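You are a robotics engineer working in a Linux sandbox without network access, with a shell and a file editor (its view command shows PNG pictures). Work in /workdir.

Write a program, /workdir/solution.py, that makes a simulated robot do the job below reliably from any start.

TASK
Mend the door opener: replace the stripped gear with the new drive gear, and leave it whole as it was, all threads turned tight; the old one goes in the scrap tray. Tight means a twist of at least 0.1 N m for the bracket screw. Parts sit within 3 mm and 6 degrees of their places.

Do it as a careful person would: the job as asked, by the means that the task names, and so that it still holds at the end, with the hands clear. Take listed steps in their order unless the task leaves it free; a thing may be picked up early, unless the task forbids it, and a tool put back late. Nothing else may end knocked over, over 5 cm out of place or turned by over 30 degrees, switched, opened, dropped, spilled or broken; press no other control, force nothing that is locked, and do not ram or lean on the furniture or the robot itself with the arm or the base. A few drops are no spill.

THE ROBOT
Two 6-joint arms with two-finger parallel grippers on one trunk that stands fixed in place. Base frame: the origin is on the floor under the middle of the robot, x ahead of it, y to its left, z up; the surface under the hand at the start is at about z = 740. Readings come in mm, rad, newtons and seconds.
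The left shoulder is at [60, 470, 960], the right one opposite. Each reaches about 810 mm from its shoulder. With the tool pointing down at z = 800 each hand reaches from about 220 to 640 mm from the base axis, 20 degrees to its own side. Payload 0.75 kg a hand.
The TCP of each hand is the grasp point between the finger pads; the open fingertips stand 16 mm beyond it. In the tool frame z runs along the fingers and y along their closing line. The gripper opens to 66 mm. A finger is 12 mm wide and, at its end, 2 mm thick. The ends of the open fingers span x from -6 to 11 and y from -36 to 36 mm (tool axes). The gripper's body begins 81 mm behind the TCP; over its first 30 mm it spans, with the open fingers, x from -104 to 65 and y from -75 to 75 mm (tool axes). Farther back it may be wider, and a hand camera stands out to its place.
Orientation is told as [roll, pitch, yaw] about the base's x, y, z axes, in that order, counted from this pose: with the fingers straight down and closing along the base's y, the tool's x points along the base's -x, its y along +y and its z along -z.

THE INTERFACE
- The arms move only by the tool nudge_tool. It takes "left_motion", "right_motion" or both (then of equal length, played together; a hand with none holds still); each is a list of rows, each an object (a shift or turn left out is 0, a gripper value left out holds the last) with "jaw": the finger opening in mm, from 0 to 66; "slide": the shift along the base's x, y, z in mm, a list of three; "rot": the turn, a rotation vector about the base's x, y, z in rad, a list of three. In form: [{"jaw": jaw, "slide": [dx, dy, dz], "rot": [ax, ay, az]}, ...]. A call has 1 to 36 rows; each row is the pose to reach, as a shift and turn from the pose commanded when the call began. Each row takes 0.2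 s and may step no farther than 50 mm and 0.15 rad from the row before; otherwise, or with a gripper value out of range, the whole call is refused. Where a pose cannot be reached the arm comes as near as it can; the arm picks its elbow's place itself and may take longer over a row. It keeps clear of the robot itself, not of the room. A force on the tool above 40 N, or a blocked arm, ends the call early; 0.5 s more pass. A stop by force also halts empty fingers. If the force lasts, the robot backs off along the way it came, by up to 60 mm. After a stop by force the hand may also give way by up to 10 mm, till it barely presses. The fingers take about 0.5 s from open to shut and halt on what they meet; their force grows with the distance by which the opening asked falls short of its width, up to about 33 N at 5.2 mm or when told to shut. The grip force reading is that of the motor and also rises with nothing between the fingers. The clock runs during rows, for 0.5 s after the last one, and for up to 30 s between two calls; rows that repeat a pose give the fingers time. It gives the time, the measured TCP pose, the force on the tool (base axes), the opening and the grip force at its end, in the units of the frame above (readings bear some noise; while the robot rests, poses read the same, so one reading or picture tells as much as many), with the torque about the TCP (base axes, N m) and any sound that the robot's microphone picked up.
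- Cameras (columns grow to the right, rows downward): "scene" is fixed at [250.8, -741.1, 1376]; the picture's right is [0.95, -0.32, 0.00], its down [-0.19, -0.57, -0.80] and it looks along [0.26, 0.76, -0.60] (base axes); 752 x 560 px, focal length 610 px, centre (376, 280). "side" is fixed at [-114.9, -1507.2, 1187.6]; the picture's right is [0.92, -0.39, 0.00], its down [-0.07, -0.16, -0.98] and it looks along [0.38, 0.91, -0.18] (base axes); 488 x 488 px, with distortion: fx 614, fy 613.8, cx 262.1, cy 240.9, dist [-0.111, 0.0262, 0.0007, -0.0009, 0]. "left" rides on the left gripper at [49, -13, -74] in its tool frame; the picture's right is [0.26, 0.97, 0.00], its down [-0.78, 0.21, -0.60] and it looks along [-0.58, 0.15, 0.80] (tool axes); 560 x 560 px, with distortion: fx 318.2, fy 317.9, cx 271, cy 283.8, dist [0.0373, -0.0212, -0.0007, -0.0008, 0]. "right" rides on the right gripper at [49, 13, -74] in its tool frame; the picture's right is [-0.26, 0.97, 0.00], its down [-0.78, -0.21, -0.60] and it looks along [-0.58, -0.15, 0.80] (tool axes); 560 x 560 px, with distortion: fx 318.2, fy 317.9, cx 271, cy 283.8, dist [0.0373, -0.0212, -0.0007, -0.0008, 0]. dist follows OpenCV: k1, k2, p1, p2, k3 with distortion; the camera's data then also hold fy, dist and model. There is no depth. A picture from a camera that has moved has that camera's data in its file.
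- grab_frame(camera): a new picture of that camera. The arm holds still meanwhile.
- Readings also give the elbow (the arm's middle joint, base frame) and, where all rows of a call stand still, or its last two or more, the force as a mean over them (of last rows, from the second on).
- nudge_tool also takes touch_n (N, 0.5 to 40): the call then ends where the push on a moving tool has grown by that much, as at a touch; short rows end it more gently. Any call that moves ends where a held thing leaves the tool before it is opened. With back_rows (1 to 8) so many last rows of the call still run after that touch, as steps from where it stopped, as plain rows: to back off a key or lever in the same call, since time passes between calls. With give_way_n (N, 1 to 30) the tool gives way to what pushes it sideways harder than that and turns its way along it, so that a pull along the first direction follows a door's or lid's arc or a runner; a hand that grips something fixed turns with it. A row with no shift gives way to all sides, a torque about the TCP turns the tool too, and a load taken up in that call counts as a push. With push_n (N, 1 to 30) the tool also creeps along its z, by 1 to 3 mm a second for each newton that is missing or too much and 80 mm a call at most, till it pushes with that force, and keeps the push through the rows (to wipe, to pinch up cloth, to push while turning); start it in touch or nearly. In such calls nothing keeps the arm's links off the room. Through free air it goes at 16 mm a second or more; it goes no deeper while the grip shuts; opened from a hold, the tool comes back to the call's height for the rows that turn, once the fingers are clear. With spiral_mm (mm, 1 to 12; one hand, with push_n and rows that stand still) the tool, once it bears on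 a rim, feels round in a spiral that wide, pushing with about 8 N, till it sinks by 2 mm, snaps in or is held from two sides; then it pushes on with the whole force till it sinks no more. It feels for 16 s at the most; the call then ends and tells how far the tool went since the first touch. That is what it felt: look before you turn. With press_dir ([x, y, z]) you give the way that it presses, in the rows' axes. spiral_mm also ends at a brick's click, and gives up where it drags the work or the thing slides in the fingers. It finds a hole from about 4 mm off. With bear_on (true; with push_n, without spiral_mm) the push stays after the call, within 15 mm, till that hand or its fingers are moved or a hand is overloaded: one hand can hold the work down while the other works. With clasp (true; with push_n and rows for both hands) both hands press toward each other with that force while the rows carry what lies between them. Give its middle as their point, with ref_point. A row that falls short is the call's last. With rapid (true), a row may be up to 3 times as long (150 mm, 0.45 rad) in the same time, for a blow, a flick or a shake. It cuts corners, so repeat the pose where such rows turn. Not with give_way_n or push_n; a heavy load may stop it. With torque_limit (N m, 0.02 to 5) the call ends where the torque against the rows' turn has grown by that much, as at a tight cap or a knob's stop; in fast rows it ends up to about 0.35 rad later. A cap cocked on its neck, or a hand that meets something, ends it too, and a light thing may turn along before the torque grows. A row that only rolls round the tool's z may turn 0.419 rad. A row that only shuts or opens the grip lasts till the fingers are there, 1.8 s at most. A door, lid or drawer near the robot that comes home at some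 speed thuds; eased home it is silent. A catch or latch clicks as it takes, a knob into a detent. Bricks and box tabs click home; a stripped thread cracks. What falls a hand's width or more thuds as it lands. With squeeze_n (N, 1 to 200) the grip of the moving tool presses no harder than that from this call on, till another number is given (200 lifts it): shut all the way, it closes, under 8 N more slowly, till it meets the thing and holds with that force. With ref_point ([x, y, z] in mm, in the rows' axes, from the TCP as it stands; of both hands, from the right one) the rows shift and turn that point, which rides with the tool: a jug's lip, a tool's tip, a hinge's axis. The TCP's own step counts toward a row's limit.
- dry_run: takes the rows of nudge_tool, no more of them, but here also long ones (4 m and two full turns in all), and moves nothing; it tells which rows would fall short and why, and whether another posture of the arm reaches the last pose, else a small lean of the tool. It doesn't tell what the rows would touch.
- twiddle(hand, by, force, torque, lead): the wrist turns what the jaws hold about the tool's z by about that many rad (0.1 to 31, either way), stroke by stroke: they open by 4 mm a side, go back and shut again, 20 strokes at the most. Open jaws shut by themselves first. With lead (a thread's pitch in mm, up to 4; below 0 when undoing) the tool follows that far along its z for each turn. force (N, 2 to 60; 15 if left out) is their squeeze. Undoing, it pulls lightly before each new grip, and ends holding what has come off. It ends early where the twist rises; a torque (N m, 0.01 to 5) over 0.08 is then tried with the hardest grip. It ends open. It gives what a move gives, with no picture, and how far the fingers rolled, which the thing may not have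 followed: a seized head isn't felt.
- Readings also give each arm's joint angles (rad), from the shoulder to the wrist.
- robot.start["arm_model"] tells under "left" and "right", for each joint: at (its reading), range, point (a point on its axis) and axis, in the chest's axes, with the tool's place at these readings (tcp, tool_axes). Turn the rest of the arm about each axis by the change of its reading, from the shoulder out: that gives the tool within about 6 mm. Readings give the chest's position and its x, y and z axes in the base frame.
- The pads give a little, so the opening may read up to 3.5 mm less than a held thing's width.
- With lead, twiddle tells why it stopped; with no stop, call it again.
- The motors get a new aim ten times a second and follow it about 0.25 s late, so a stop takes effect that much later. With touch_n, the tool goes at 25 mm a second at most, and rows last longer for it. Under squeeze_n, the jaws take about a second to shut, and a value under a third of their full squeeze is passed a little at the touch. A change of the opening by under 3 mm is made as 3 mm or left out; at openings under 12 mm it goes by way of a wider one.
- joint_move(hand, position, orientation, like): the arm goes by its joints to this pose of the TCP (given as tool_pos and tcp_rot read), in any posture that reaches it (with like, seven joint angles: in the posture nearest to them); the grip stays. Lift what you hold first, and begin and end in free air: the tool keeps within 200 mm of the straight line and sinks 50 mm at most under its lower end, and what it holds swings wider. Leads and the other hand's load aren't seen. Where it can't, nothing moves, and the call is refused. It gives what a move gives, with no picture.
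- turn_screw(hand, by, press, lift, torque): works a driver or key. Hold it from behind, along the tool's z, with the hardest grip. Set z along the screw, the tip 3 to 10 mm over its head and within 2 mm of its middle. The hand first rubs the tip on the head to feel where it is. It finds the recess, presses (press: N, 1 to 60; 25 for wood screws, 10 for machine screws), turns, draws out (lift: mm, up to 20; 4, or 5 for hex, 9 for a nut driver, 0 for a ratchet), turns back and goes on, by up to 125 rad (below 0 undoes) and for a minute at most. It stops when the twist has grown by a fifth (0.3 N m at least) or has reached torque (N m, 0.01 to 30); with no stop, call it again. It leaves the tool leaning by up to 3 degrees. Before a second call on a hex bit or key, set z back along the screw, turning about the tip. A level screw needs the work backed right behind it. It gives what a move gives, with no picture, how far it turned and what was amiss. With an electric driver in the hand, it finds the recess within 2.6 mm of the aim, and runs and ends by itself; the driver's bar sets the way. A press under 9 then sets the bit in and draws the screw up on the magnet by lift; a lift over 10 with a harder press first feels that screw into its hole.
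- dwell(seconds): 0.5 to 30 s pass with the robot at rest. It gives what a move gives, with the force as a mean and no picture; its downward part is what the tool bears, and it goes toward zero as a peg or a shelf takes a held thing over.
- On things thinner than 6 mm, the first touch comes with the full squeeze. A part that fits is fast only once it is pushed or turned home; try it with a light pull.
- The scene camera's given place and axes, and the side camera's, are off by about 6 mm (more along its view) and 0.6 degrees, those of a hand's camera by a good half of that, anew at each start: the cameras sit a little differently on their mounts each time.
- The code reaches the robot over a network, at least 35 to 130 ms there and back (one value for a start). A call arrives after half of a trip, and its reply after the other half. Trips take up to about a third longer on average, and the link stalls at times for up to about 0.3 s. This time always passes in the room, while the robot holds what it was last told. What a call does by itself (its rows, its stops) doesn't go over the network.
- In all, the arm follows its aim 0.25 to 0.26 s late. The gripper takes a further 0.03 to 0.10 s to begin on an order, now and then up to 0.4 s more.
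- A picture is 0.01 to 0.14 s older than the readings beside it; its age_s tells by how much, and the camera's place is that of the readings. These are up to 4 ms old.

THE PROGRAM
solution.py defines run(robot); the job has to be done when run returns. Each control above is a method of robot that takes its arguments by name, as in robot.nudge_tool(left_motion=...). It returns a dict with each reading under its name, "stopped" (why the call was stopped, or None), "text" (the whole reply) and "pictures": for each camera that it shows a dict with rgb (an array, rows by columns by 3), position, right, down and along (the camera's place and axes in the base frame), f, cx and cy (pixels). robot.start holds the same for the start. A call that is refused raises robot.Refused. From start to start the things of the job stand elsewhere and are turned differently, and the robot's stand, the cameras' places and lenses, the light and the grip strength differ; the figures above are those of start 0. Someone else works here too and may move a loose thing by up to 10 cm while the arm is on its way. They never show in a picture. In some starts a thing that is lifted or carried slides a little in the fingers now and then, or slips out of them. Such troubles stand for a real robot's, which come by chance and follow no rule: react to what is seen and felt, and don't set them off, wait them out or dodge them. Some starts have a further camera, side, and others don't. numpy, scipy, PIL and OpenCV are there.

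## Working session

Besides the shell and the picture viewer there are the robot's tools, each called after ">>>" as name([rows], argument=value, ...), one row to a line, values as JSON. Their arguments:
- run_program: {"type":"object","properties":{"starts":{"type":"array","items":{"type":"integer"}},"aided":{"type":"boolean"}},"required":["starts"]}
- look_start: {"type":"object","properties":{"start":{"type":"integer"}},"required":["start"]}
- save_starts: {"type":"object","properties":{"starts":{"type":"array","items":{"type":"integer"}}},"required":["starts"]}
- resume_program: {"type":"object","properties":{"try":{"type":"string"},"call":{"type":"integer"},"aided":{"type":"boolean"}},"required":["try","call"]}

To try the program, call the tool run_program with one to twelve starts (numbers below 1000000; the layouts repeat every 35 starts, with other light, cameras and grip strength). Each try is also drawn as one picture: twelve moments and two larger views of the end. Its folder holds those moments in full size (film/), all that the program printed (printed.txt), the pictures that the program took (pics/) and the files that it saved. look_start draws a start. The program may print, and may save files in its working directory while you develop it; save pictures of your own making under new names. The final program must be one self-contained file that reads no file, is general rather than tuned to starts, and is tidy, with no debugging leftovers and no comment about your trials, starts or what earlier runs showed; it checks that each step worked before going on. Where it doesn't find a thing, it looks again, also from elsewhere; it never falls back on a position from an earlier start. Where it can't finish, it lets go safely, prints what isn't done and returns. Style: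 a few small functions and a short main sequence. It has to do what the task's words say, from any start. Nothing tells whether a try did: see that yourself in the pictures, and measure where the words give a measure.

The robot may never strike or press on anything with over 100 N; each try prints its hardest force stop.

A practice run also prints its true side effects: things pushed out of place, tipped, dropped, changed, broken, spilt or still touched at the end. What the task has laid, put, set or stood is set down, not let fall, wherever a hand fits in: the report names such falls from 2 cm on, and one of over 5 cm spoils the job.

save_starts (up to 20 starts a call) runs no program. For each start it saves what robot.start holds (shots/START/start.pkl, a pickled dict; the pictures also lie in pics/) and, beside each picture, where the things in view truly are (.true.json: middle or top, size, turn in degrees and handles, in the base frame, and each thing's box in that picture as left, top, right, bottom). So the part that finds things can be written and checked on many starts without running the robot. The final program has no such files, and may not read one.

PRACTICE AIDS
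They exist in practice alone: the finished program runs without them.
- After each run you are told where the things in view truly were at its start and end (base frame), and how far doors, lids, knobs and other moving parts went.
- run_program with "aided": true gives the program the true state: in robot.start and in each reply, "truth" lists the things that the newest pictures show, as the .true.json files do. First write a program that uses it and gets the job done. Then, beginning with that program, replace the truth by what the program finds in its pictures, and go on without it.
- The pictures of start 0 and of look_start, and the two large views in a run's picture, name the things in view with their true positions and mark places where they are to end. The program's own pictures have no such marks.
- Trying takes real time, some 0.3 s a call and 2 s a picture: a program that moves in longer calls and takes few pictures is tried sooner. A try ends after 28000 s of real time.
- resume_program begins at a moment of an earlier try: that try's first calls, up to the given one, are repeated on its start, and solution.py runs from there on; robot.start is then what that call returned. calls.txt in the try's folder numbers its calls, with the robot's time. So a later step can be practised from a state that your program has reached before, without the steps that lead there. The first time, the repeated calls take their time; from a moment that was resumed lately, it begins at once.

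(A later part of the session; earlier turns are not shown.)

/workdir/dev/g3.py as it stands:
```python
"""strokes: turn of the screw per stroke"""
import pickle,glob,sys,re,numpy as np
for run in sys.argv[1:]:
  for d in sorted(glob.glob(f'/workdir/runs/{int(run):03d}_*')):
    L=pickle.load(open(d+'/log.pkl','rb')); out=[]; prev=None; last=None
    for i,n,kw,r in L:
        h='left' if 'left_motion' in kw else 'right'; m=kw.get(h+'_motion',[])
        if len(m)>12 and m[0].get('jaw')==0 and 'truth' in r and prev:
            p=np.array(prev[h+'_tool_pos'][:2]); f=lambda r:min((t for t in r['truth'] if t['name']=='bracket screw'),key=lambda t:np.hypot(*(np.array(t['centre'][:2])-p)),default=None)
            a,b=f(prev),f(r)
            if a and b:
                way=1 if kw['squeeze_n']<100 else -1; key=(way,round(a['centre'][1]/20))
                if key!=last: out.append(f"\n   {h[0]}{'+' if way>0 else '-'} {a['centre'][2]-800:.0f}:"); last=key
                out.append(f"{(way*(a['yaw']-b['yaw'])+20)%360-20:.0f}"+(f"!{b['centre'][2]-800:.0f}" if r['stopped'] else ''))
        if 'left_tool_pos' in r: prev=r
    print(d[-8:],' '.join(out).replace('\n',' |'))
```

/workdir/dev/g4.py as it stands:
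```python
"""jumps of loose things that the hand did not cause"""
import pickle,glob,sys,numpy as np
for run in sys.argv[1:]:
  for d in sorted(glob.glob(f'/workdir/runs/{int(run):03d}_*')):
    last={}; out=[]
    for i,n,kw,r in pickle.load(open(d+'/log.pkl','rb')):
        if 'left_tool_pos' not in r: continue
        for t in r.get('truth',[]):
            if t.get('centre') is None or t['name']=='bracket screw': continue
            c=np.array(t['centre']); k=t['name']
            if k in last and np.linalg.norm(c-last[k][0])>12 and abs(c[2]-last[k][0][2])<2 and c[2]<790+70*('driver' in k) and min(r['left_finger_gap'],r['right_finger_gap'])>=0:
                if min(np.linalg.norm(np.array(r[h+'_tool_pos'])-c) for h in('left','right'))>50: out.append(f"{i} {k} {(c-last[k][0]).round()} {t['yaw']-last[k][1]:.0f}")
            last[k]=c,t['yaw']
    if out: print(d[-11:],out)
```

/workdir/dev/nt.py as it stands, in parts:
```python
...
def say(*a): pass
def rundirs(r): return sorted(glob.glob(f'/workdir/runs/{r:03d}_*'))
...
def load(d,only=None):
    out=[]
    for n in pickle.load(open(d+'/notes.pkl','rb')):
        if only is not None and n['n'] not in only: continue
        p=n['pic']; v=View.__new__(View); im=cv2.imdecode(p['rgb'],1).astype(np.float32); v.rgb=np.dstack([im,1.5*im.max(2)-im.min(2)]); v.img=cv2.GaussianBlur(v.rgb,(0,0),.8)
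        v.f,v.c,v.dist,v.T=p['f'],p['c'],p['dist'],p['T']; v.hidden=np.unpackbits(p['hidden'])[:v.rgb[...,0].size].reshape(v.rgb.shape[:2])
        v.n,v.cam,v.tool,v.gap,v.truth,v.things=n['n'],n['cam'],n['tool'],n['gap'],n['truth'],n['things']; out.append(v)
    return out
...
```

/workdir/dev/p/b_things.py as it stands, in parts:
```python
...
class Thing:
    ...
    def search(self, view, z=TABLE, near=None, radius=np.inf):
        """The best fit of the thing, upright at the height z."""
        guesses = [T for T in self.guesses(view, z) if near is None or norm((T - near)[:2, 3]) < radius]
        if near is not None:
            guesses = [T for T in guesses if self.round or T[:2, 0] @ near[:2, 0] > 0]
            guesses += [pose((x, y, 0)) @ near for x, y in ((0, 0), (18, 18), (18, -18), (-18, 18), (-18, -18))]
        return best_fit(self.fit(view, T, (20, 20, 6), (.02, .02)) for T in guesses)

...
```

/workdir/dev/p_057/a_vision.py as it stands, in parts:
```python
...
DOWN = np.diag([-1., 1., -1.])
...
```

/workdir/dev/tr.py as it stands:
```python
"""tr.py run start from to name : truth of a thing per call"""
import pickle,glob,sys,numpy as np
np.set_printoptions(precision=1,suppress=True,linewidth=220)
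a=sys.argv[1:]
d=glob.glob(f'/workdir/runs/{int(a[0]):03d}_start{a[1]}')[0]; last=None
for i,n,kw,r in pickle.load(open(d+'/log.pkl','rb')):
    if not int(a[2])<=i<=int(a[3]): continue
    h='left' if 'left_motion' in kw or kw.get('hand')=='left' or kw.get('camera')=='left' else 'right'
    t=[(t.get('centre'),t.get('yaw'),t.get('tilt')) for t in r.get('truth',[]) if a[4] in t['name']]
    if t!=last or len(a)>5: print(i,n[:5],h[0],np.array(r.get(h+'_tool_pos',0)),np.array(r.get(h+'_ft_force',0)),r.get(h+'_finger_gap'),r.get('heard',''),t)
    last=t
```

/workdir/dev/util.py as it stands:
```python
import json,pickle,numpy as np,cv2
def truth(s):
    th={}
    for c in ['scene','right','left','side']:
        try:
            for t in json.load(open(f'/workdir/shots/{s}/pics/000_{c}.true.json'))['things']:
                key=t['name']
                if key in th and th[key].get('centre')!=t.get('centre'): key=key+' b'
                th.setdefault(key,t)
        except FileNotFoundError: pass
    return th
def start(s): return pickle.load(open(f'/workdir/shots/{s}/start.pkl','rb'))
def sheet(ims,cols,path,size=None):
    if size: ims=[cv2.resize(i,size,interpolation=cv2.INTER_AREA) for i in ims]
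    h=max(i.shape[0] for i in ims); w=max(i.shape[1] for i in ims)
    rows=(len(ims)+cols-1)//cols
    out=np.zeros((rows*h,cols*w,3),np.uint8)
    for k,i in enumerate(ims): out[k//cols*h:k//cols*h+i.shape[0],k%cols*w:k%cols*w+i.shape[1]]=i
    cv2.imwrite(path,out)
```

>>> run_program(starts=[18,19,20,21,23,25,27,28,29,30,31,32], aided=true)

```text
start 18: the program ran to its end; ended at 1336 s after 848 calls; force stops 0; side effects: none; picture: runs/059_start18/film.png
truly, at the start (base frame, mm): new drive gear middle [447.0, 272.0, 755.0], turned 172.0 degrees; bearing bracket middle [400.0, 10.0, 818.0], turned -90.0 degrees; chain sprocket middle [400.0, 10.0, 833.0], turned -90.0 degrees; bracket screw middle [400.0, 68.0, 811.0], turned -90.0 degrees; bracket screw middle [400.0, -48.0, 811.0], turned -90.0 degrees; shaft cap middle [400.0, 10.0, 851.0], turned -90.0 degrees; stripped gear middle [400.0, 10.0, 789.0], turned -90.0 degrees; scrap tray inside top [581.0, -247.0, 744.0], turned -28.0 degrees; cross screwdriver middle [325.0, -353.0, 848.0], turned -127.0 degrees; screw block middle [343.0, -293.0, 775.0], turned -109.0 degrees; scrap tray middle [581.0, -247.0, 754.0], turned -118.0 degrees
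truly, at the end (base frame, mm): new drive gear middle [400.0, 9.0, 789.0], turned 147.0 degrees; bearing bracket middle [400.0, 9.0, 818.0], turned -91.0 degrees; chain sprocket middle [400.0, 10.0, 833.0], turned -91.0 degrees; bracket screw middle [400.0, 68.0, 811.0], turned -149.0 degrees; shaft cap middle [400.0, 10.0, 851.0], turned -90.0 degrees; stripped gear middle [562.0, -244.0, 759.0], turned -163.0 degrees; scrap tray inside top [581.0, -246.0, 744.0], turned -28.0 degrees; cross screwdriver middle [326.0, -352.0, 848.0], turned -141.0 degrees; screw block middle [343.0, -293.0, 775.0], turned -109.0 degrees
 848  1336 ## end 17 cpu 36.92

start 19: the program ran to its end; ended at 1214 s after 749 calls; force stops 0; side effects: none; picture: runs/059_start19/film.png
truly, at the start (base frame, mm): new drive gear middle [603.0, 188.0, 755.0], turned 148.0 degrees; bearing bracket middle [450.0, 60.0, 818.0], turned -90.0 degrees; chain sprocket middle [450.0, 60.0, 833.0], turned -90.0 degrees; bracket screw middle [450.0, 118.0, 811.0], turned -90.0 degrees; bracket screw middle [450.0, 2.0, 811.0], turned -90.0 degrees; shaft cap middle [450.0, 60.0, 851.0], turned -90.0 degrees; stripped gear middle [450.0, 60.0, 789.0], turned -90.0 degrees; scrap tray inside top [586.0, -123.0, 744.0], turned -8.0 degrees; cross screwdriver middle [447.0, -215.0, 848.0], turned -94.0 degrees; screw block middle [428.0, -154.0, 775.0], turned -76.0 degrees; scrap tray middle [586.0, -123.0, 754.0], turned -98.0 degrees
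truly, at the end (base frame, mm): new drive gear middle [450.0, 60.0, 789.0], turned 109.0 degrees; bearing bracket middle [451.0, 60.0, 818.0], turned -89.0 degrees; chain sprocket middle [450.0, 60.0, 833.0], turned -83.0 degrees; bracket screw middle [450.0, 118.0, 811.0], turned -118.0 degrees; bracket screw middle [450.0, 2.0, 811.0], turned -83.0 degrees; shaft cap middle [450.0, 60.0, 851.0], turned -83.0 degrees; stripped gear middle [582.0, -120.0, 759.0], turned -71.0 degrees; scrap tray inside top [586.0, -123.0, 744.0], turned -8.0 degrees; cross screwdriver middle [445.0, -220.0, 848.0], turned -19.0 degrees; screw block middle [428.0, -154.0, 775.0], turned -76.0 degrees
 749  1214 ## end 17 cpu 30.40

start 20: the program ran to its end; ended at 1375 s after 812 calls; force stops 0; side effects: none; picture: runs/059_start20/film.png
truly, at the start (base frame, mm): new drive gear middle [594.0, 290.0, 755.0], turned 73.0 degrees; bearing bracket middle [450.0, -40.0, 818.0], turned -90.0 degrees; chain sprocket middle [450.0, -40.0, 833.0], turned -90.0 degrees; bracket screw middle [450.0, 18.0, 811.0], turned -90.0 degrees; bracket screw middle [450.0, -98.0, 811.0], turned -90.0 degrees; shaft cap middle [450.0, -40.0, 851.0], turned -90.0 degrees; stripped gear middle [450.0, -40.0, 789.0], turned -90.0 degrees; scrap tray inside top [498.0, -275.0, 744.0], turned -14.0 degrees; cross screwdriver middle [356.0, -325.0, 848.0], turned -99.0 degrees; screw block middle [343.0, -264.0, 775.0], turned -81.0 degrees; scrap tray middle [498.0, -275.0, 754.0], turned -104.0 degrees
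truly, at the end (base frame, mm): new drive gear middle [450.0, -40.0, 789.0], turned 44.0 degrees; bearing bracket middle [450.0, -40.0, 818.0], turned -89.0 degrees; chain sprocket middle [293.0, 3.0, 748.0], turned -80.0 degrees; bracket screw middle [450.0, 18.0, 817.0], turned -148.0 degrees; bracket screw middle [450.0, -98.0, 811.0], turned -81.0 degrees; shaft cap middle [342.0, -35.0, 748.0], turned -82.0 degrees; stripped gear middle [500.0, -271.0, 759.0], turned -155.0 degrees; scrap tray inside top [498.0, -275.0, 744.0], turned -14.0 degrees; cross screwdriver middle [356.0, -325.0, 848.0], turned -99.0 degrees; screw block middle [343.0, -264.0, 775.0], turned -81.0 degrees; scrap tray middle [498.0, -275.0, 754.0], turned -104.0 degrees; leaflet middle [797.0, -26.0, 873.0], turned -88.0 degrees
<run_path>.Failed: the left screw does not turn
 812  1375 ## FAILED in 10

start 21: the program ran to its end; ended at 1266 s after 733 calls; force stops 0; side effects: none; picture: runs/059_start21/film.png
truly, at the start (base frame, mm): new drive gear middle [539.0, 358.0, 755.0], turned -81.0 degrees; bearing bracket middle [400.0, 10.0, 818.0], turned -90.0 degrees; chain sprocket middle [400.0, 10.0, 833.0], turned -90.0 degrees; bracket screw middle [400.0, 68.0, 811.0], turned -90.0 degrees; bracket screw middle [400.0, -48.0, 811.0], turned -90.0 degrees; shaft cap middle [400.0, 10.0, 851.0], turned -90.0 degrees; stripped gear middle [400.0, 10.0, 789.0], turned -90.0 degrees; scrap tray inside top [523.0, -210.0, 744.0], turned 20.0 degrees; cross screwdriver middle [318.0, -380.0, 848.0], turned -126.0 degrees; screw block middle [335.0, -319.0, 775.0], turned -108.0 degrees; scrap tray middle [523.0, -210.0, 754.0], turned -70.0 degrees
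truly, at the end (base frame, mm): new drive gear middle [400.0, 10.0, 789.0], turned -164.0 degrees; bearing bracket middle [400.0, 10.0, 818.0], turned -91.0 degrees; chain sprocket middle [400.0, 10.0, 833.0], turned -90.0 degrees; bracket screw middle [400.0, 68.0, 811.0], turned -115.0 degrees; bracket screw middle [400.0, -48.0, 811.0], turned -128.0 degrees; shaft cap middle [400.0, 10.0, 851.0], turned -90.0 degrees; stripped gear middle [526.0, -210.0, 759.0], turned -157.0 degrees; scrap tray inside top [523.0, -210.0, 744.0], turned 20.0 degrees; cross screwdriver middle [312.0, -380.0, 848.0], turned -65.0 degrees; screw block middle [335.0, -319.0, 775.0], turned -108.0 degrees; scrap tray middle [523.0, -210.0, 754.0], turned -70.0 degrees
 733  1266 ## end 17 cpu 29.65

start 23: the program ran to its end; ended at 1407 s after 869 calls; force stops 0; side effects: none; picture: runs/059_start23/film.png
truly, at the start (base frame, mm): new drive gear middle [505.0, 149.0, 755.0], turned 157.0 degrees; bearing bracket middle [350.0, -40.0, 818.0], turned -90.0 degrees; chain sprocket middle [350.0, -40.0, 833.0], turned -90.0 degrees; bracket screw middle [350.0, 18.0, 811.0], turned -90.0 degrees; bracket screw middle [350.0, -98.0, 811.0], turned -90.0 degrees; shaft cap middle [350.0, -40.0, 851.0], turned -90.0 degrees; stripped gear middle [350.0, -40.0, 789.0], turned -90.0 degrees; scrap tray inside top [496.0, -286.0, 744.0], turned -14.0 degrees; cross screwdriver middle [325.0, -303.0, 848.0], turned -111.0 degrees; screw block middle [325.0, -240.0, 775.0], turned -93.0 degrees; scrap tray middle [496.0, -286.0, 754.0], turned -104.0 degrees; leaflet middle [709.0, -2.0, 873.0], turned -87.0 degrees
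truly, at the end (base frame, mm): new drive gear middle [350.0, -40.0, 789.0], turned -151.0 degrees; bearing bracket middle [350.0, -40.0, 818.0], turned -91.0 degrees; chain sprocket middle [350.0, -40.0, 833.0], turned -126.0 degrees; bracket screw middle [350.0, 18.0, 811.0], turned -141.0 degrees; bracket screw middle [350.0, -98.0, 811.0], turned -121.0 degrees; shaft cap middle [350.0, -40.0, 851.0], turned -123.0 degrees; stripped gear middle [495.0, -282.0, 759.0], turned -143.0 degrees; scrap tray inside top [496.0, -286.0, 744.0], turned -14.0 degrees; cross screwdriver middle [327.0, -307.0, 848.0], turned 73.0 degrees; screw block middle [333.0, -239.0, 775.0], turned -96.0 degrees; scrap tray middle [496.0, -286.0, 754.0], turned -104.0 degrees
 869  1406 ## end 17 cpu 38.91

start 25: the program ran to its end; ended at 1275 s after 777 calls; force stops 0; side effects: none; picture: runs/059_start25/film.png
truly, at the start (base frame, mm): new drive gear middle [492.0, 149.0, 755.0], turned -155.0 degrees; bearing bracket middle [350.0, -90.0, 818.0], turned -90.0 degrees; chain sprocket middle [350.0, -90.0, 833.0], turned -90.0 degrees; bracket screw middle [350.0, -32.0, 811.0], turned -90.0 degrees; bracket screw middle [350.0, -148.0, 811.0], turned -90.0 degrees; shaft cap middle [350.0, -90.0, 851.0], turned -90.0 degrees; stripped gear middle [350.0, -90.0, 789.0], turned -90.0 degrees; scrap tray inside top [498.0, -344.0, 744.0], turned 18.0 degrees; cross screwdriver middle [307.0, -377.0, 848.0], turned -129.0 degrees; screw block middle [326.0, -316.0, 775.0], turned -111.0 degrees; scrap tray middle [498.0, -344.0, 754.0], turned -72.0 degrees; leaflet middle [705.0, -1.0, 873.0], turned -79.0 degrees
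truly, at the end (base frame, mm): new drive gear middle [350.0, -90.0, 789.0], turned -143.0 degrees; bearing bracket middle [350.0, -90.0, 818.0], turned -91.0 degrees; chain sprocket middle [350.0, -90.0, 833.0], turned -92.0 degrees; bracket screw middle [350.0, -32.0, 811.0], turned -70.0 degrees; bracket screw middle [350.0, -148.0, 811.0], turned -126.0 degrees; shaft cap middle [350.0, -90.0, 851.0], turned -91.0 degrees; stripped gear middle [501.0, -337.0, 759.0], turned -167.0 degrees; scrap tray inside top [498.0, -344.0, 744.0], turned 17.0 degrees; cross screwdriver middle [299.0, -374.0, 848.0], turned -64.0 degrees; screw block middle [325.0, -316.0, 775.0], turned -111.0 degrees; scrap tray middle [498.0, -344.0, 754.0], turned -73.0 degrees
 777  1275 ## end 17 cpu 35.44

start 27: the program ran to its end; ended at 1506 s after 898 calls; force stops 0; side effects: none; picture: runs/059_start27/film.png
truly, at the start (base frame, mm): new drive gear middle [517.0, -20.0, 755.0], turned 92.0 degrees; bearing bracket middle [350.0, -40.0, 818.0], turned -90.0 degrees; chain sprocket middle [350.0, -40.0, 833.0], turned -90.0 degrees; bracket screw middle [350.0, 18.0, 811.0], turned -90.0 degrees; bracket screw middle [350.0, -98.0, 811.0], turned -90.0 degrees; shaft cap middle [350.0, -40.0, 851.0], turned -90.0 degrees; stripped gear middle [350.0, -40.0, 789.0], turned -90.0 degrees; scrap tray inside top [491.0, -242.0, 744.0], turned 26.0 degrees; cross screwdriver middle [321.0, -385.0, 848.0], turned -118.0 degrees; screw block middle [329.0, -322.0, 775.0], turned -100.0 degrees; scrap tray middle [491.0, -242.0, 754.0], turned -64.0 degrees; leaflet middle [721.0, 22.0, 873.0], turned -97.0 degrees
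truly, at the end (base frame, mm): new drive gear middle [350.0, -40.0, 789.0], turned 83.0 degrees; bearing bracket middle [351.0, -40.0, 818.0], turned -89.0 degrees; chain sprocket middle [350.0, -40.0, 833.0], turned -97.0 degrees; bracket screw middle [350.0, 18.0, 811.0], turned 156.0 degrees; bracket screw middle [350.0, -98.0, 811.0], turned -37.0 degrees; shaft cap middle [350.0, -40.0, 851.0], turned -86.0 degrees; stripped gear middle [495.0, -237.0, 759.0], turned -138.0 degrees; scrap tray inside top [491.0, -242.0, 744.0], turned 26.0 degrees; cross screwdriver middle [315.0, -385.0, 848.0], turned -48.0 degrees; screw block middle [330.0, -322.0, 775.0], turned -100.0 degrees; scrap tray middle [491.0, -242.0, 754.0], turned -64.0 degrees
 898  1506 ## end 17 cpu 40.54

start 28: the program ran to its end; ended at 821 s after 527 calls; force stops 0; side effects: opn screw0 is still touched; picture: runs/059_start28/film.png
truly, at the start (base frame, mm): new drive gear middle [504.0, 326.0, 755.0], turned -130.0 degrees; bearing bracket middle [450.0, -40.0, 818.0], turned -90.0 degrees; chain sprocket middle [450.0, -40.0, 833.0], turned -90.0 degrees; bracket screw middle [450.0, 18.0, 811.0], turned -90.0 degrees; bracket screw middle [450.0, -98.0, 811.0], turned -90.0 degrees; shaft cap middle [450.0, -40.0, 851.0], turned -90.0 degrees; stripped gear middle [450.0, -40.0, 789.0], turned -90.0 degrees; scrap tray inside top [551.0, -258.0, 744.0], turned 15.0 degrees; cross screwdriver middle [424.0, -420.0, 848.0], turned -81.0 degrees; screw block middle [393.0, -365.0, 775.0], turned -63.0 degrees
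truly, at the end (base frame, mm): new drive gear middle [450.0, -40.0, 789.0], turned -162.0 degrees; bearing bracket middle [450.0, -40.0, 810.0], turned -90.0 degrees; chain sprocket middle [376.0, -211.0, 748.0], turned -105.0 degrees; bracket screw middle [312.0, -198.0, 749.0], turned -97.0 degrees; shaft cap middle [335.0, -45.0, 748.0], turned -81.0 degrees; stripped gear middle [551.0, -259.0, 759.0], turned -82.0 degrees; scrap tray inside top [551.0, -258.0, 744.0], turned 15.0 degrees; scrap tray middle [551.0, -258.0, 754.0], turned -75.0 degrees; screw block middle [393.0, -365.0, 775.0], turned -63.0 degrees; cross screwdriver middle [424.0, -420.0, 848.0], turned -81.0 degrees; leaflet middle [800.0, -28.0, 873.0], turned -103.0 degrees
<run_path>.Failed: a screw is not in its hole
 527   821 ## FAILED in 9

start 29: the program ran to its end; ended at 1151 s after 638 calls; force stops 0; side effects: none; picture: runs/059_start29/film.png
truly, at the start (base frame, mm): new drive gear middle [683.0, 300.0, 755.0], turned 117.0 degrees; bearing bracket middle [400.0, 10.0, 818.0], turned -90.0 degrees; chain sprocket middle [400.0, 10.0, 833.0], turned -90.0 degrees; bracket screw middle [400.0, 68.0, 811.0], turned -90.0 degrees; bracket screw middle [400.0, -48.0, 811.0], turned -90.0 degrees; shaft cap middle [400.0, 10.0, 851.0], turned -90.0 degrees; stripped gear middle [400.0, 10.0, 789.0], turned -90.0 degrees; scrap tray inside top [473.0, -228.0, 744.0], turned -1.0 degrees; cross screwdriver middle [302.0, -296.0, 848.0], turned -108.0 degrees; screw block middle [300.0, -233.0, 775.0], turned -90.0 degrees; scrap tray middle [473.0, -228.0, 754.0], turned -91.0 degrees
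truly, at the end (base frame, mm): new drive gear middle [400.0, 10.0, 789.0], turned 78.0 degrees; bearing bracket middle [400.0, 11.0, 818.0], turned -91.0 degrees; chain sprocket middle [400.0, 11.0, 833.0], turned -85.0 degrees; bracket screw middle [400.0, 68.0, 811.0], turned -102.0 degrees; shaft cap middle [400.0, 10.0, 851.0], turned -90.0 degrees; stripped gear middle [481.0, -206.0, 759.0], turned -132.0 degrees; scrap tray inside top [474.0, -228.0, 744.0], turned -1.0 degrees; cross screwdriver middle [302.0, -301.0, 848.0], turned -146.0 degrees; screw block middle [299.0, -233.0, 775.0], turned -90.0 degrees; scrap tray middle [474.0, -228.0, 754.0], turned -91.0 degrees
 638  1151 ## end 17 cpu 27.65

start 30: the program ran to its end; ended at 1464 s after 936 calls; force stops 0; side effects: none; picture: runs/059_start30/film.png
truly, at the start (base frame, mm): new drive gear middle [554.0, 169.0, 755.0], turned -107.0 degrees; bearing bracket middle [400.0, -40.0, 818.0], turned -90.0 degrees; chain sprocket middle [400.0, -40.0, 833.0], turned -90.0 degrees; bracket screw middle [400.0, 18.0, 811.0], turned -90.0 degrees; bracket screw middle [400.0, -98.0, 811.0], turned -90.0 degrees; shaft cap middle [400.0, -40.0, 851.0], turned -90.0 degrees; stripped gear middle [400.0, -40.0, 789.0], turned -90.0 degrees; scrap tray inside top [527.0, -282.0, 744.0], turned -5.0 degrees; cross screwdriver middle [383.0, -379.0, 848.0], turned -74.0 degrees; screw block middle [346.0, -329.0, 775.0], turned -56.0 degrees
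truly, at the end (base frame, mm): new drive gear middle [400.0, -40.0, 789.0], turned -75.0 degrees; bearing bracket middle [401.0, -40.0, 818.0], turned -89.0 degrees; chain sprocket middle [400.0, -39.0, 833.0], turned -91.0 degrees; bracket screw middle [400.0, 18.0, 811.0], turned -133.0 degrees; bracket screw middle [400.0, -98.0, 811.0], turned -65.0 degrees; shaft cap middle [400.0, -40.0, 851.0], turned -92.0 degrees; stripped gear middle [536.0, -270.0, 759.0], turned -172.0 degrees; scrap tray inside top [527.0, -282.0, 744.0], turned -5.0 degrees; cross screwdriver middle [386.0, -378.0, 848.0], turned -73.0 degrees; screw block middle [347.0, -329.0, 775.0], turned -55.0 degrees; scrap tray middle [527.0, -282.0, 754.0], turned -95.0 degrees
 936  1464 ## end 17 cpu 35.71

start 31: the program ran to its end; ended at 1253 s after 726 calls; force stops 1, the hardest at 40 N; side effects: none; picture: runs/059_start31/film.png
truly, at the start (base frame, mm): new drive gear middle [530.0, 378.0, 755.0], turned 179.0 degrees; bearing bracket middle [400.0, 10.0, 818.0], turned -90.0 degrees; chain sprocket middle [400.0, 10.0, 833.0], turned -90.0 degrees; bracket screw middle [400.0, 68.0, 811.0], turned -90.0 degrees; bracket screw middle [400.0, -48.0, 811.0], turned -90.0 degrees; shaft cap middle [400.0, 10.0, 851.0], turned -90.0 degrees; stripped gear middle [400.0, 10.0, 789.0], turned -90.0 degrees; scrap tray inside top [429.0, -247.0, 744.0], turned -2.0 degrees; cross screwdriver middle [320.0, -327.0, 848.0], turned -99.0 degrees; screw block middle [307.0, -265.0, 775.0], turned -81.0 degrees; scrap tray middle [429.0, -247.0, 754.0], turned -92.0 degrees
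truly, at the end (base frame, mm): new drive gear middle [400.0, 10.0, 789.0], turned 98.0 degrees; bearing bracket middle [400.0, 10.0, 818.0], turned -91.0 degrees; chain sprocket middle [400.0, 10.0, 833.0], turned -95.0 degrees; bracket screw middle [400.0, 68.0, 811.0], turned -115.0 degrees; bracket screw middle [400.0, -48.0, 811.0], turned -84.0 degrees; shaft cap middle [400.0, 10.0, 851.0], turned -107.0 degrees; stripped gear middle [435.0, -245.0, 759.0], turned -134.0 degrees; scrap tray inside top [429.0, -247.0, 744.0], turned -2.0 degrees; cross screwdriver middle [321.0, -326.0, 848.0], turned -85.0 degrees; screw block middle [308.0, -264.0, 775.0], turned -80.0 degrees; scrap tray middle [429.0, -247.0, 754.0], turned -92.0 degrees
 726  1253 ## end 17 cpu 34.98

start 32: the program ran to its end; ended at 1153 s after 670 calls; force stops 0; side effects: none; picture: runs/059_start32/film.png
truly, at the start (base frame, mm): new drive gear middle [612.0, 176.0, 755.0], turned 76.0 degrees; bearing bracket middle [450.0, 60.0, 818.0], turned -90.0 degrees; chain sprocket middle [450.0, 60.0, 833.0], turned -90.0 degrees; bracket screw middle [450.0, 118.0, 811.0], turned -90.0 degrees; bracket screw middle [450.0, 2.0, 811.0], turned -90.0 degrees; shaft cap middle [450.0, 60.0, 851.0], turned -90.0 degrees; stripped gear middle [450.0, 60.0, 789.0], turned -90.0 degrees; scrap tray inside top [674.0, -151.0, 744.0], turned -35.0 degrees; cross screwdriver middle [349.0, -235.0, 848.0], turned -121.0 degrees; screw block middle [360.0, -173.0, 775.0], turned -103.0 degrees; scrap tray middle [674.0, -151.0, 754.0], turned -125.0 degrees
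truly, at the end (base frame, mm): new drive gear middle [450.0, 60.0, 789.0], turned 41.0 degrees; bearing bracket middle [450.0, 61.0, 818.0], turned -89.0 degrees; chain sprocket middle [450.0, 60.0, 833.0], turned -84.0 degrees; bracket screw middle [450.0, 118.0, 811.0], turned -107.0 degrees; shaft cap middle [450.0, 60.0, 851.0], turned -83.0 degrees; stripped gear middle [676.0, -151.0, 759.0], turned -115.0 degrees; scrap tray inside top [674.0, -151.0, 744.0], turned -35.0 degrees; cross screwdriver middle [345.0, -239.0, 848.0], turned -18.0 degrees; screw block middle [361.0, -173.0, 775.0], turned -103.0 degrees
 670  1153 ## end 17 cpu 27.21
```

```bash
cd /workdir/dev; python3 sm.py 59; python3 g3.py 59 | cut -c1-260;  python3 g4.py 59
```

```text
059_start18 ## end 17 rocks 5:1 7:2 8:3 14:2 sweeps 5
    [6] 250 the scrap tray has moved; [11] 511 the screwdriver was not seen standing in its block x2
059_start19 ## end 17 rocks 7:2 8:1 15:1 sweeps 3
059_start20 ## FAILED in rocks  sweeps 0
    [3] 135 a screw is not in its hole; [10] 710 STOP stopped in row 14 (left hand): the arm was blocked (hand on ; [10]  Failed: the left screw does not turn
059_start21 ## end 17 rocks 5:1 8:1 15:1 sweeps 2
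059_start23 ## end 17 rocks 14:2 15:1 sweeps 5
    [14] 777 the sprocket has moved
059_start25 ## end 17 rocks 14:1 sweeps 4
    [13] 700 the screwdriver was not seen standing in its block
059_start27 ## end 17 rocks 5:1 7:1 15:5 sweeps 2
    [15] 779 the shaft cap does not go down x3
059_start28 ## FAILED in rocks 5:2 sweeps 0
    [3] 82 SLIP x4; [4] 202 SLIP; [5] 267 SLIP; [5] 268 the right arm was stopped on its way; [9] 437 a screw is not in its hole x7; [9]  Failed: a screw is not in its hole
059_start29 ## end 17 rocks 6:6 14:1 15:1 sweeps 2
059_start30 ## end 17 rocks 6:1 7:1 8:1 sweeps 6
059_start31 ## end 17 rocks 8:2 15:2 sweeps 3
    [2] 53 SLIP; [2] 54 the left arm was stopped on its way; [4] 176 FORCE
059_start32 ## end 17 rocks 8:2 15:1 sweeps 2
_start18  |   l- 11: 306 319 311 319 312 318 312 311  |   r- 11: 317 321 320 317 321 315 320 324  |   r+ 17: 314 302 315 294 300 261 323!12 311!12 280  |   l+ 17: 315 301 297 317 314 319 297 0!11 -3!11 1!11
_start19  |   l- 11: 321 318 308 322 315 318 316 314  |   l- 11: 315 317 304 321 313 320 311  |   l+ 17: 319 303 300 254 255 270 275 188!11 0!11  |   l+ 17: 316 319 316 318 316 319 262 1!11
_start20  |   l- 11: 302 299 300 304 321 310 322 309 326 327 334  |   r- 11: 313 319 307 322 316 318 314 321  |   r+ 17: 255 297 304 318 312 318 319 41!11 0!11  |   l+ 17: 294 288!16 282!17 290!17 304!17 298!17 309!17 271!17 314!17 276 291!16 287!17 284!17 309
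_start21  |   l- 11: 305 321 311 324 312 319 315 321  |   r- 11: 321 319 307 319 310 319 313 318  |   r+ 17: 277 139!16 312 298!15 277!15 271 312 294 176!12 333!13 313 236  |   l+ 17: 310 255 288 251 290 292!13 272 297 266
_start23  |   l- 11: 302 321 318 317 318 314 313 316  |   r- 11: 312 321 313 318 312 318 312 319  |   r+ 17: 306 261 307 298 305 -20!13 314 329!12 278  |   l+ 17: 302 297 183!15 282 315 303 245 234 -1!11 0!11
_start25  |   r- 11: 321 323 315 319 313 318 319 -17  |   r- 11: 321 318 311 318 311 319 317 313  |   r+ 17: 247 307 296 292 302 302 290 130 309!11  |   r+ 17: 318 309 318 311 316 290 297 1!11 2!11
_start27  |   l- 11: 303 317 311 316 313 316 312 315 303  |   r- 11: 317 318 315 319 316 317 316  |   r+ 17: 291!17 254 321 314 319 315 326 322 11!11 0!11  |   l+ 17: 274 275 298 277 319 -16!13 315 320!12 310 179 0!11
_start28  |   l- 11: -1!11 0!11 1!11 1!11 311 316 304 313 317 324 306 325 304  |   r- 11: 1!11 307 320 311 318 313 319 314
_start29  |   l- 11: 315 317 309 320 308 319 312 321  |   r- 11: 321 320 309 320 313 320 314 321  |   r+ 17: 311 279 310 282 305 312 312 52 0!11  |   l+ 17: 303 301 278 269 315 312 298 92
_start30  |   l- 11: 310 317 310 320 313 318 315 317  |   r- 11: 316 322 313 320 317 316 318  |   r+ 17: 307 305 302 316 305 315 307 1!11 5!11  |   l+ 17: 311 254 140!15 253 321 311 320 315!12 -18!12
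_start31  |   l- 11: 311 320 317 318 320 319 319 320  |   r- 11: 320 322 318 320 321 321 320 328  |   r+ 17: 309 305 308 288 303 309 317 25!11 0!11  |   l+ 17: 311 269 219 154!14 279 300 303 300 42!11 0!11
_start32  |   l- 11: 321 313 317 318 307 321 308 318  |   l- 11: 314 318 309 320 309 321 310 319  |   l+ 17: 296 316!16 310 305 317 311 322 319 26!11 -4!11  |   l+ 17: 320 320 309 318 321 316 258 -1!11
059_start23 ['776 chain sprocket [54.  2.  0.] -2']
```

```bash
cd /workdir/dev; sed -n '/## 10/,$p' /workdir/runs/059_start20/say.txt | grep "stroke\|head \|blocked" | cut -c1-190 | head -24; echo; sed -n '/## 3/,/## 4/p' /workdir/runs/059_start28/say.txt | grep "stroke\|head \|calib" | cut -c1-150 | head -14; grep calibrate /workdir/runs/059_start2[08]/say.txt; python3 tr.py 59 28 255 272 "bracket" all | cut -c1-220
```

```text
 468   846   head [0.32 0.21 6.3 ] 1.00 True
 470   848   head [0.3  0.12 6.52] 1.00 True
 475   860   stroke [0.99 0.89 0.56] [ 0.81 -0.38 -0.23] [-0.8  1.1 10.2] 10.1
 481   872   stroke [0.05 1.2  0.43] [-10.28  -8.98   0.71] [-3.2  3.  -0.5] 0.0
 488   884   stroke [ 0.35 -0.05  0.41] [ -6.95 -10.45   0.56] [-4.9  7.3 -1. ] 0.0
 498   900   stroke [ 0.19 -0.27  0.22] [ -7.55 -12.22   0.69] [-4.2  4.8 -0.2] 0.0
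 503   904   head [0.23 0.16 6.07] 1.00 True
 505   907   head [0.29 0.13 6.06] 1.00 True
 511   918   stroke [-0.13 -0.2   0.5 ] [ -7.5  -11.59   0.71] [-2.7  2.   0.5] 0.0
 524   936   stroke [1.77 0.19 0.4 ] [-6.14 -6.8   0.81] [-2.3  3.6 -1.5] 0.0
 537   956   stroke [ 1.29 -1.15  0.28] [ -5.03 -11.31   0.4 ] [-3.8  4.5 -0.4] 0.0
 547   971   stroke [0.48 0.35 0.2 ] [ -6.46 -11.41   0.71] [-0.2 -0.9  1.6] 0.0
 552   975   head [0.07 0.15 6.32] 1.00 True
 554   977   head [0.07 0.11 6.42] 0.87 True
 560   988   stroke [ 0.9  -0.41  0.24] [ -5.59 -11.48   0.55] [-2.3  4.1  0. ] 0.0
 569  1005   stroke [1.   0.94 0.27] [-0.57  0.04  0.02] [-9.5  9.5 10. ] 10.1
 578  1021   stroke [ 0.51 -0.24  0.32] [ -6.89 -11.25   0.56] [-3.3  4.5  0.5] 0.0
 588  1036   stroke [ 0.4  -0.01  0.38] [-6.87 -9.83  0.63] [-1.9  2.4  0.8] 0.0
 593  1041   head [0.05 0.4  5.68] 1.00 True
 595  1044   head [0.18 0.44 5.43] 1.00 True
 601  1055   stroke [-0.   -0.42  0.75] [ -5.74 -10.95   1.07] [ 3.  -3.3  1. ] 0.0
 611  1071   stroke [-0.22 -1.38  0.48] [ -6.02 -12.18   0.63] [-3.1  4.1  0.4] 0.0
 621  1086   stroke [1.21 0.89 0.52] [-7.84 -6.28  1.02] [-3.6  3.2  0.9] 0.0
 631  1101   stroke [ 0.36 -0.66  0.38] [ -7.07 -12.05   0.83] [-3.5  3.6  0.8] 0.0

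  75   120   head [-0.2  -0.04  0.96] 1.00 True
  77   122   head [ 0.42  0.23 -0.52] 1.00 True
  83   131   stroke [ 0.58  1.2  -0.25] [ 8.41  5.3  -0.25] [-3.8  3.6  0.9] 0.0
  93   145   stroke [ 1.13 -0.73 -0.44] [ 9.17  3.46 -0.71] [-6.7  7.8 -0.7] 0.0
 103   158   stroke [ 0.4   0.83 -0.5 ] [ 8.87  3.26 -1.19] [ 3.5 -5.5  3.6] 0.0
 113   171   stroke [-0.98 -0.21 -0.74] [11.25  3.85 -0.57] [-1.4  1.6  0.6] 0.0
 118   176   head [-0.3   0.05  0.67] 1.00 True
 120   178   head [ 0.24  0.3  -0.65] 1.00 True
 125   187   stroke [-0.18 -0.42 -0.42] [ 0.58 -0.17  0.55] [-5.1  6.4 11.9] 9.2
 130   199   stroke [ 0.05 -0.88 -0.43] [ 0.03  0.58 -0.95] [-4.7  5.4 12.2] 9.5
 135   210   stroke [-0.23  0.19 -0.58] [ 0.17  0.65 -0.94] [-1.8  2.6 15.5] 9.7
 143   225   stroke [-0.91  0.11 -0.42] [ 0.47  0.18 -0.65] [-9.5 10.8 10.5] 9.7
 147   229   head [-0.    0.4   3.16] 1.00 True
 149   232   head [0.11 0.38 3.03] 1.00 True
/workdir/runs/059_start20/say.txt:   4     6 calibrate left [ 7.65  5.33 -4.29] 1.00
/workdir/runs/059_start20/say.txt:   8    13 calibrate right [-0.22 -0.97 -0.65] 1.00
/workdir/runs/059_start28/say.txt:   4     6 calibrate left [ 0.44 -0.36  5.49] 1.00
/workdir/runs/059_start28/say.txt:   8    12 calibrate right [-1.42  2.05 -2.45] 1.00
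255 nudge r [449.9 -37.  888.2] [-10.6 -11.5  -2.5] 63.7  [([450.0, -41.0, 818.0], -88.0, 0), ([449.0, 18.0, 817.0], -141.0, 5), ([451.0, -98.0, 817.0], -47.0, 4)]
256 grab_ r 0 0 None  [([450.0, -41.0, 818.0], -88.0, 0), ([449.0, 18.0, 817.0], -141.0, 5), ([451.0, -98.0, 817.0], -47.0, 4)]
257 nudge r [448.9 -37.8 831.9] [1.6 2.9 2.6] 63.7  [([450.0, -41.0, 818.0], -88.0, 0), ([449.0, 18.0, 817.0], -141.0, 5), ([451.0, -98.0, 817.0], -47.0, 4)]
258 nudge r [448.9 -37.6 830.5] [6.8 6.3 9. ] 39.8  [([450.0, -41.0, 819.0], -88.0, 0), ([449.0, 18.0, 817.0], -140.0, 4), ([450.0, -98.0, 817.0], -47.0, 0)]
259 nudge r [448.7 -37.7 836.7] [ 4.6  5.  -8.4] 39.8  [([450.0, -41.0, 824.0], -89.0, 0), ([449.0, 18.0, 818.0], -138.0, 6), ([450.0, -98.0, 817.0], -47.0, 0)]
260 nudge r [448.7 -37.6 844.4] [ 7.4  9.1 -5.6] 39.8  [([450.0, -40.0, 832.0], -89.0, 0), ([450.0, 18.0, 825.0], -142.0, 0), ([450.0, -98.0, 825.0], -47.0, 0)]
261 nudge r [448.6 -37.8 850.5] [ 3.8  4.2 -8.2] 39.8  [([450.0, -41.0, 838.0], -89.0, 0), ([450.0, 18.0, 831.0], -142.0, 0), ([450.0, -98.0, 831.0], -47.0, 0)]
262 nudge r [448.8 -37.9 859.9] [ 3.4  3.2 -8. ] 39.8  [([450.0, -41.0, 847.0], -89.0, 0), ([450.0, 18.0, 840.0], -142.0, 0), ([450.0, -98.0, 840.0], -47.0, 0)]
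263 nudge r [448.6 -37.9 867.8] [ 3.9  4.1 -6. ] 39.8  [([450.0, -41.0, 856.0], -89.0, 0), ([450.0, 18.0, 848.0], -142.0, 0), ([450.0, -98.0, 848.0], -47.0, 0)]
264 nudge r [448.2 -38.6 874.9] [-0.9 -0.9 -6.2] 39.8  [([449.0, -41.0, 863.0], -89.0, 1), ([449.0, 17.0, 855.0], -142.0, 1), ([449.0, -99.0, 856.0], -47.0, 1)]
265 nudge r [447.4 -39.4 881.5] [-0.4 -0.4 -5.4] 39.8  [([448.0, -42.0, 869.0], -89.0, 1), ([448.0, 16.0, 861.0], -142.0, 1), ([448.0, -100.0, 863.0], -47.0, 1)]
266 nudge r [447.1 -39.6 891.6] [ 1.8  0.9 -3.8] 40.1  [([426.0, -42.0, 835.0], -93.0, 114), ([435.0, 15.0, 835.0], -37.0, 122), ([428.0, -100.0, 841.0], -117.0, 113)]
267 nudge r [447.2 -39.  897.9] [-1.8 -3.8  0.7] 0.0 thud, thud, thud [([289.0, -64.0, 746.0], -18.0, 180), ([75.0, -76.0, 144.0], 117.0, 78), ([312.0, -198.0, 749.0], -97.0, 180)]
268 joint r [447.2 -39.9 897.7] [-6.2 -6.9 -2.1] 0.0  [([289.0, -64.0, 746.0], -18.0, 180), ([75.0, -76.0, 144.0], 117.0, 79), ([312.0, -198.0, 749.0], -97.0, 180)]
269 nudge r [446.6 -41.2 918.5] [-9.2 -9.4 -3.1] 0.0  [([289.0, -64.0, 746.0], -18.0, 180), ([75.0, -76.0, 144.0], 117.0, 78), ([312.0, -198.0, 749.0], -97.0, 180)]
270 nudge r [446.7 -41.2 918.1] [6.4 7.9 3. ] 63.7  [([289.0, -64.0, 746.0], -18.0, 180), ([75.0, -76.0, 144.0], 117.0, 79), ([312.0, -198.0, 749.0], -97.0, 180)]
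271 nudge r [448.5 -38.2 892.8] [2.3 2.1 2.7] 63.7  [([289.0, -64.0, 746.0], -18.0, 180), ([75.0, -76.0, 144.0], 117.0, 79), ([312.0, -198.0, 749.0], -97.0, 180)]
272 grab_ r 0 0 None  [([289.0, -64.0, 746.0], -18.0, 180), ([75.0, -76.0, 144.0], 117.0, 78), ([312.0, -198.0, 749.0], -97.0, 180)]
```

```bash
cd /workdir/dev; cat > g12.py <<'EOF'
"""strokes: where the screw is in the tool frame before and after"""
from nt import *
import re
rows=[]
for run in map(int,sys.argv[1:]):
  for d in rundirs(run):
    L={i:(kw,r) for i,n,kw,r in pickle.load(open(d+'/log.pkl','rb'))}
    for l in open(d+'/say.txt'):
        m=re.search(r'stroke \[(.*?)\] \[(.*?)\] \[(.*?)\] ([\d.]+)',l)
        if not m: continue
        i=int(l.split()[0]); i-='squeeze_n' not in L[i][0]
        if 'squeeze_n' not in L[i][0]: continue
        kw,r=L[i]; h='left' if 'left_motion' in kw else 'right'
        R=lambda r:Rotation.from_euler('xyz',r[h+'_tcp_rot']).as_matrix()@DOWN
        a,b=(np.array(m[k].split(),float) for k in (1,2))
        row=re.search(r'row (\d+)',r['stopped'] or '')
        rows.append((kw['squeeze_n']<100,float(m[4])<8,*(-a@R(L[i-1][1]))[:2],a[2],*(-b@R(r))[:2],int(row[1]) if row else 0,np.degrees(np.arccos(-R(r)[2,2]))))
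A=np.array(rows,float)
for way in (0,1):
  for lost in (0,1):
    B=A[(A[:,0]==way)&(A[:,1]==lost)]; print('in' if way else 'out','lost' if lost else 'held',len(B),'before',B[:,2:5].mean(0),B[:,2:5].std(0),'after',B[:,5:7].mean(0),B[:,5:7].std(0))
    if lost: print('   x after',np.sort(B[:,5]).round().astype(int),'rows',np.bincount(B[:,7].astype(int)))
EOF
python3 g12.py 57 59
```

```text
out held 366 before [-0.25 -0.25  0.03] [0.73 0.56 0.83] after [-0.47  0.2 ] [0.64 0.47]
out lost 7 before [-0.7   0.13  0.19] [1.   0.68 1.36] after [-5.71 -4.73] [2.56 5.27]
   x after [-8 -7 -7 -7 -5 -5  0] rows [1 0 0 0 0 0 0 0 0 3 2 1]
in held 291 before [-0.36  0.17  0.36] [0.69 0.63 1.04] after [-0.25 -0.03] [0.97 0.48]
in lost 109 before [-0.53  0.36  0.18] [0.65 0.58 0.8 ] after [-5.15  7.18] [2.73 4.03]
   x after [-10 -10 -10 -10 -10 -10  -9  -9  -9  -9  -8  -8  -8  -8  -8  -8  -8  -8  -8  -8  -8  -8  -7  -7  -7  -7  -7  -7  -7  -7  -7  -7  -7  -7  -7  -6  -6  -6  -6  -6  -6  -6  -6  -6  -6  -6  -6  -6  -6  -6  -5  -5  -5  -5
  -5  -5  -5  -5  -5  -5  -5  -5  -5  -5  -5  -5  -5  -5  -5  -5  -5  -4  -4  -4  -4  -4  -4  -4  -4  -4  -4  -4  -4  -4  -4  -3  -3  -3  -3  -3  -3  -3  -3  -3  -3  -2  -2  -2  -1  -1  -1   0   0   0   1   1   1   2
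   4] rows [ 9  0  0  0  0  0  0  0  0  0  8 28 27 16 12  2  1  1  2  3]
```

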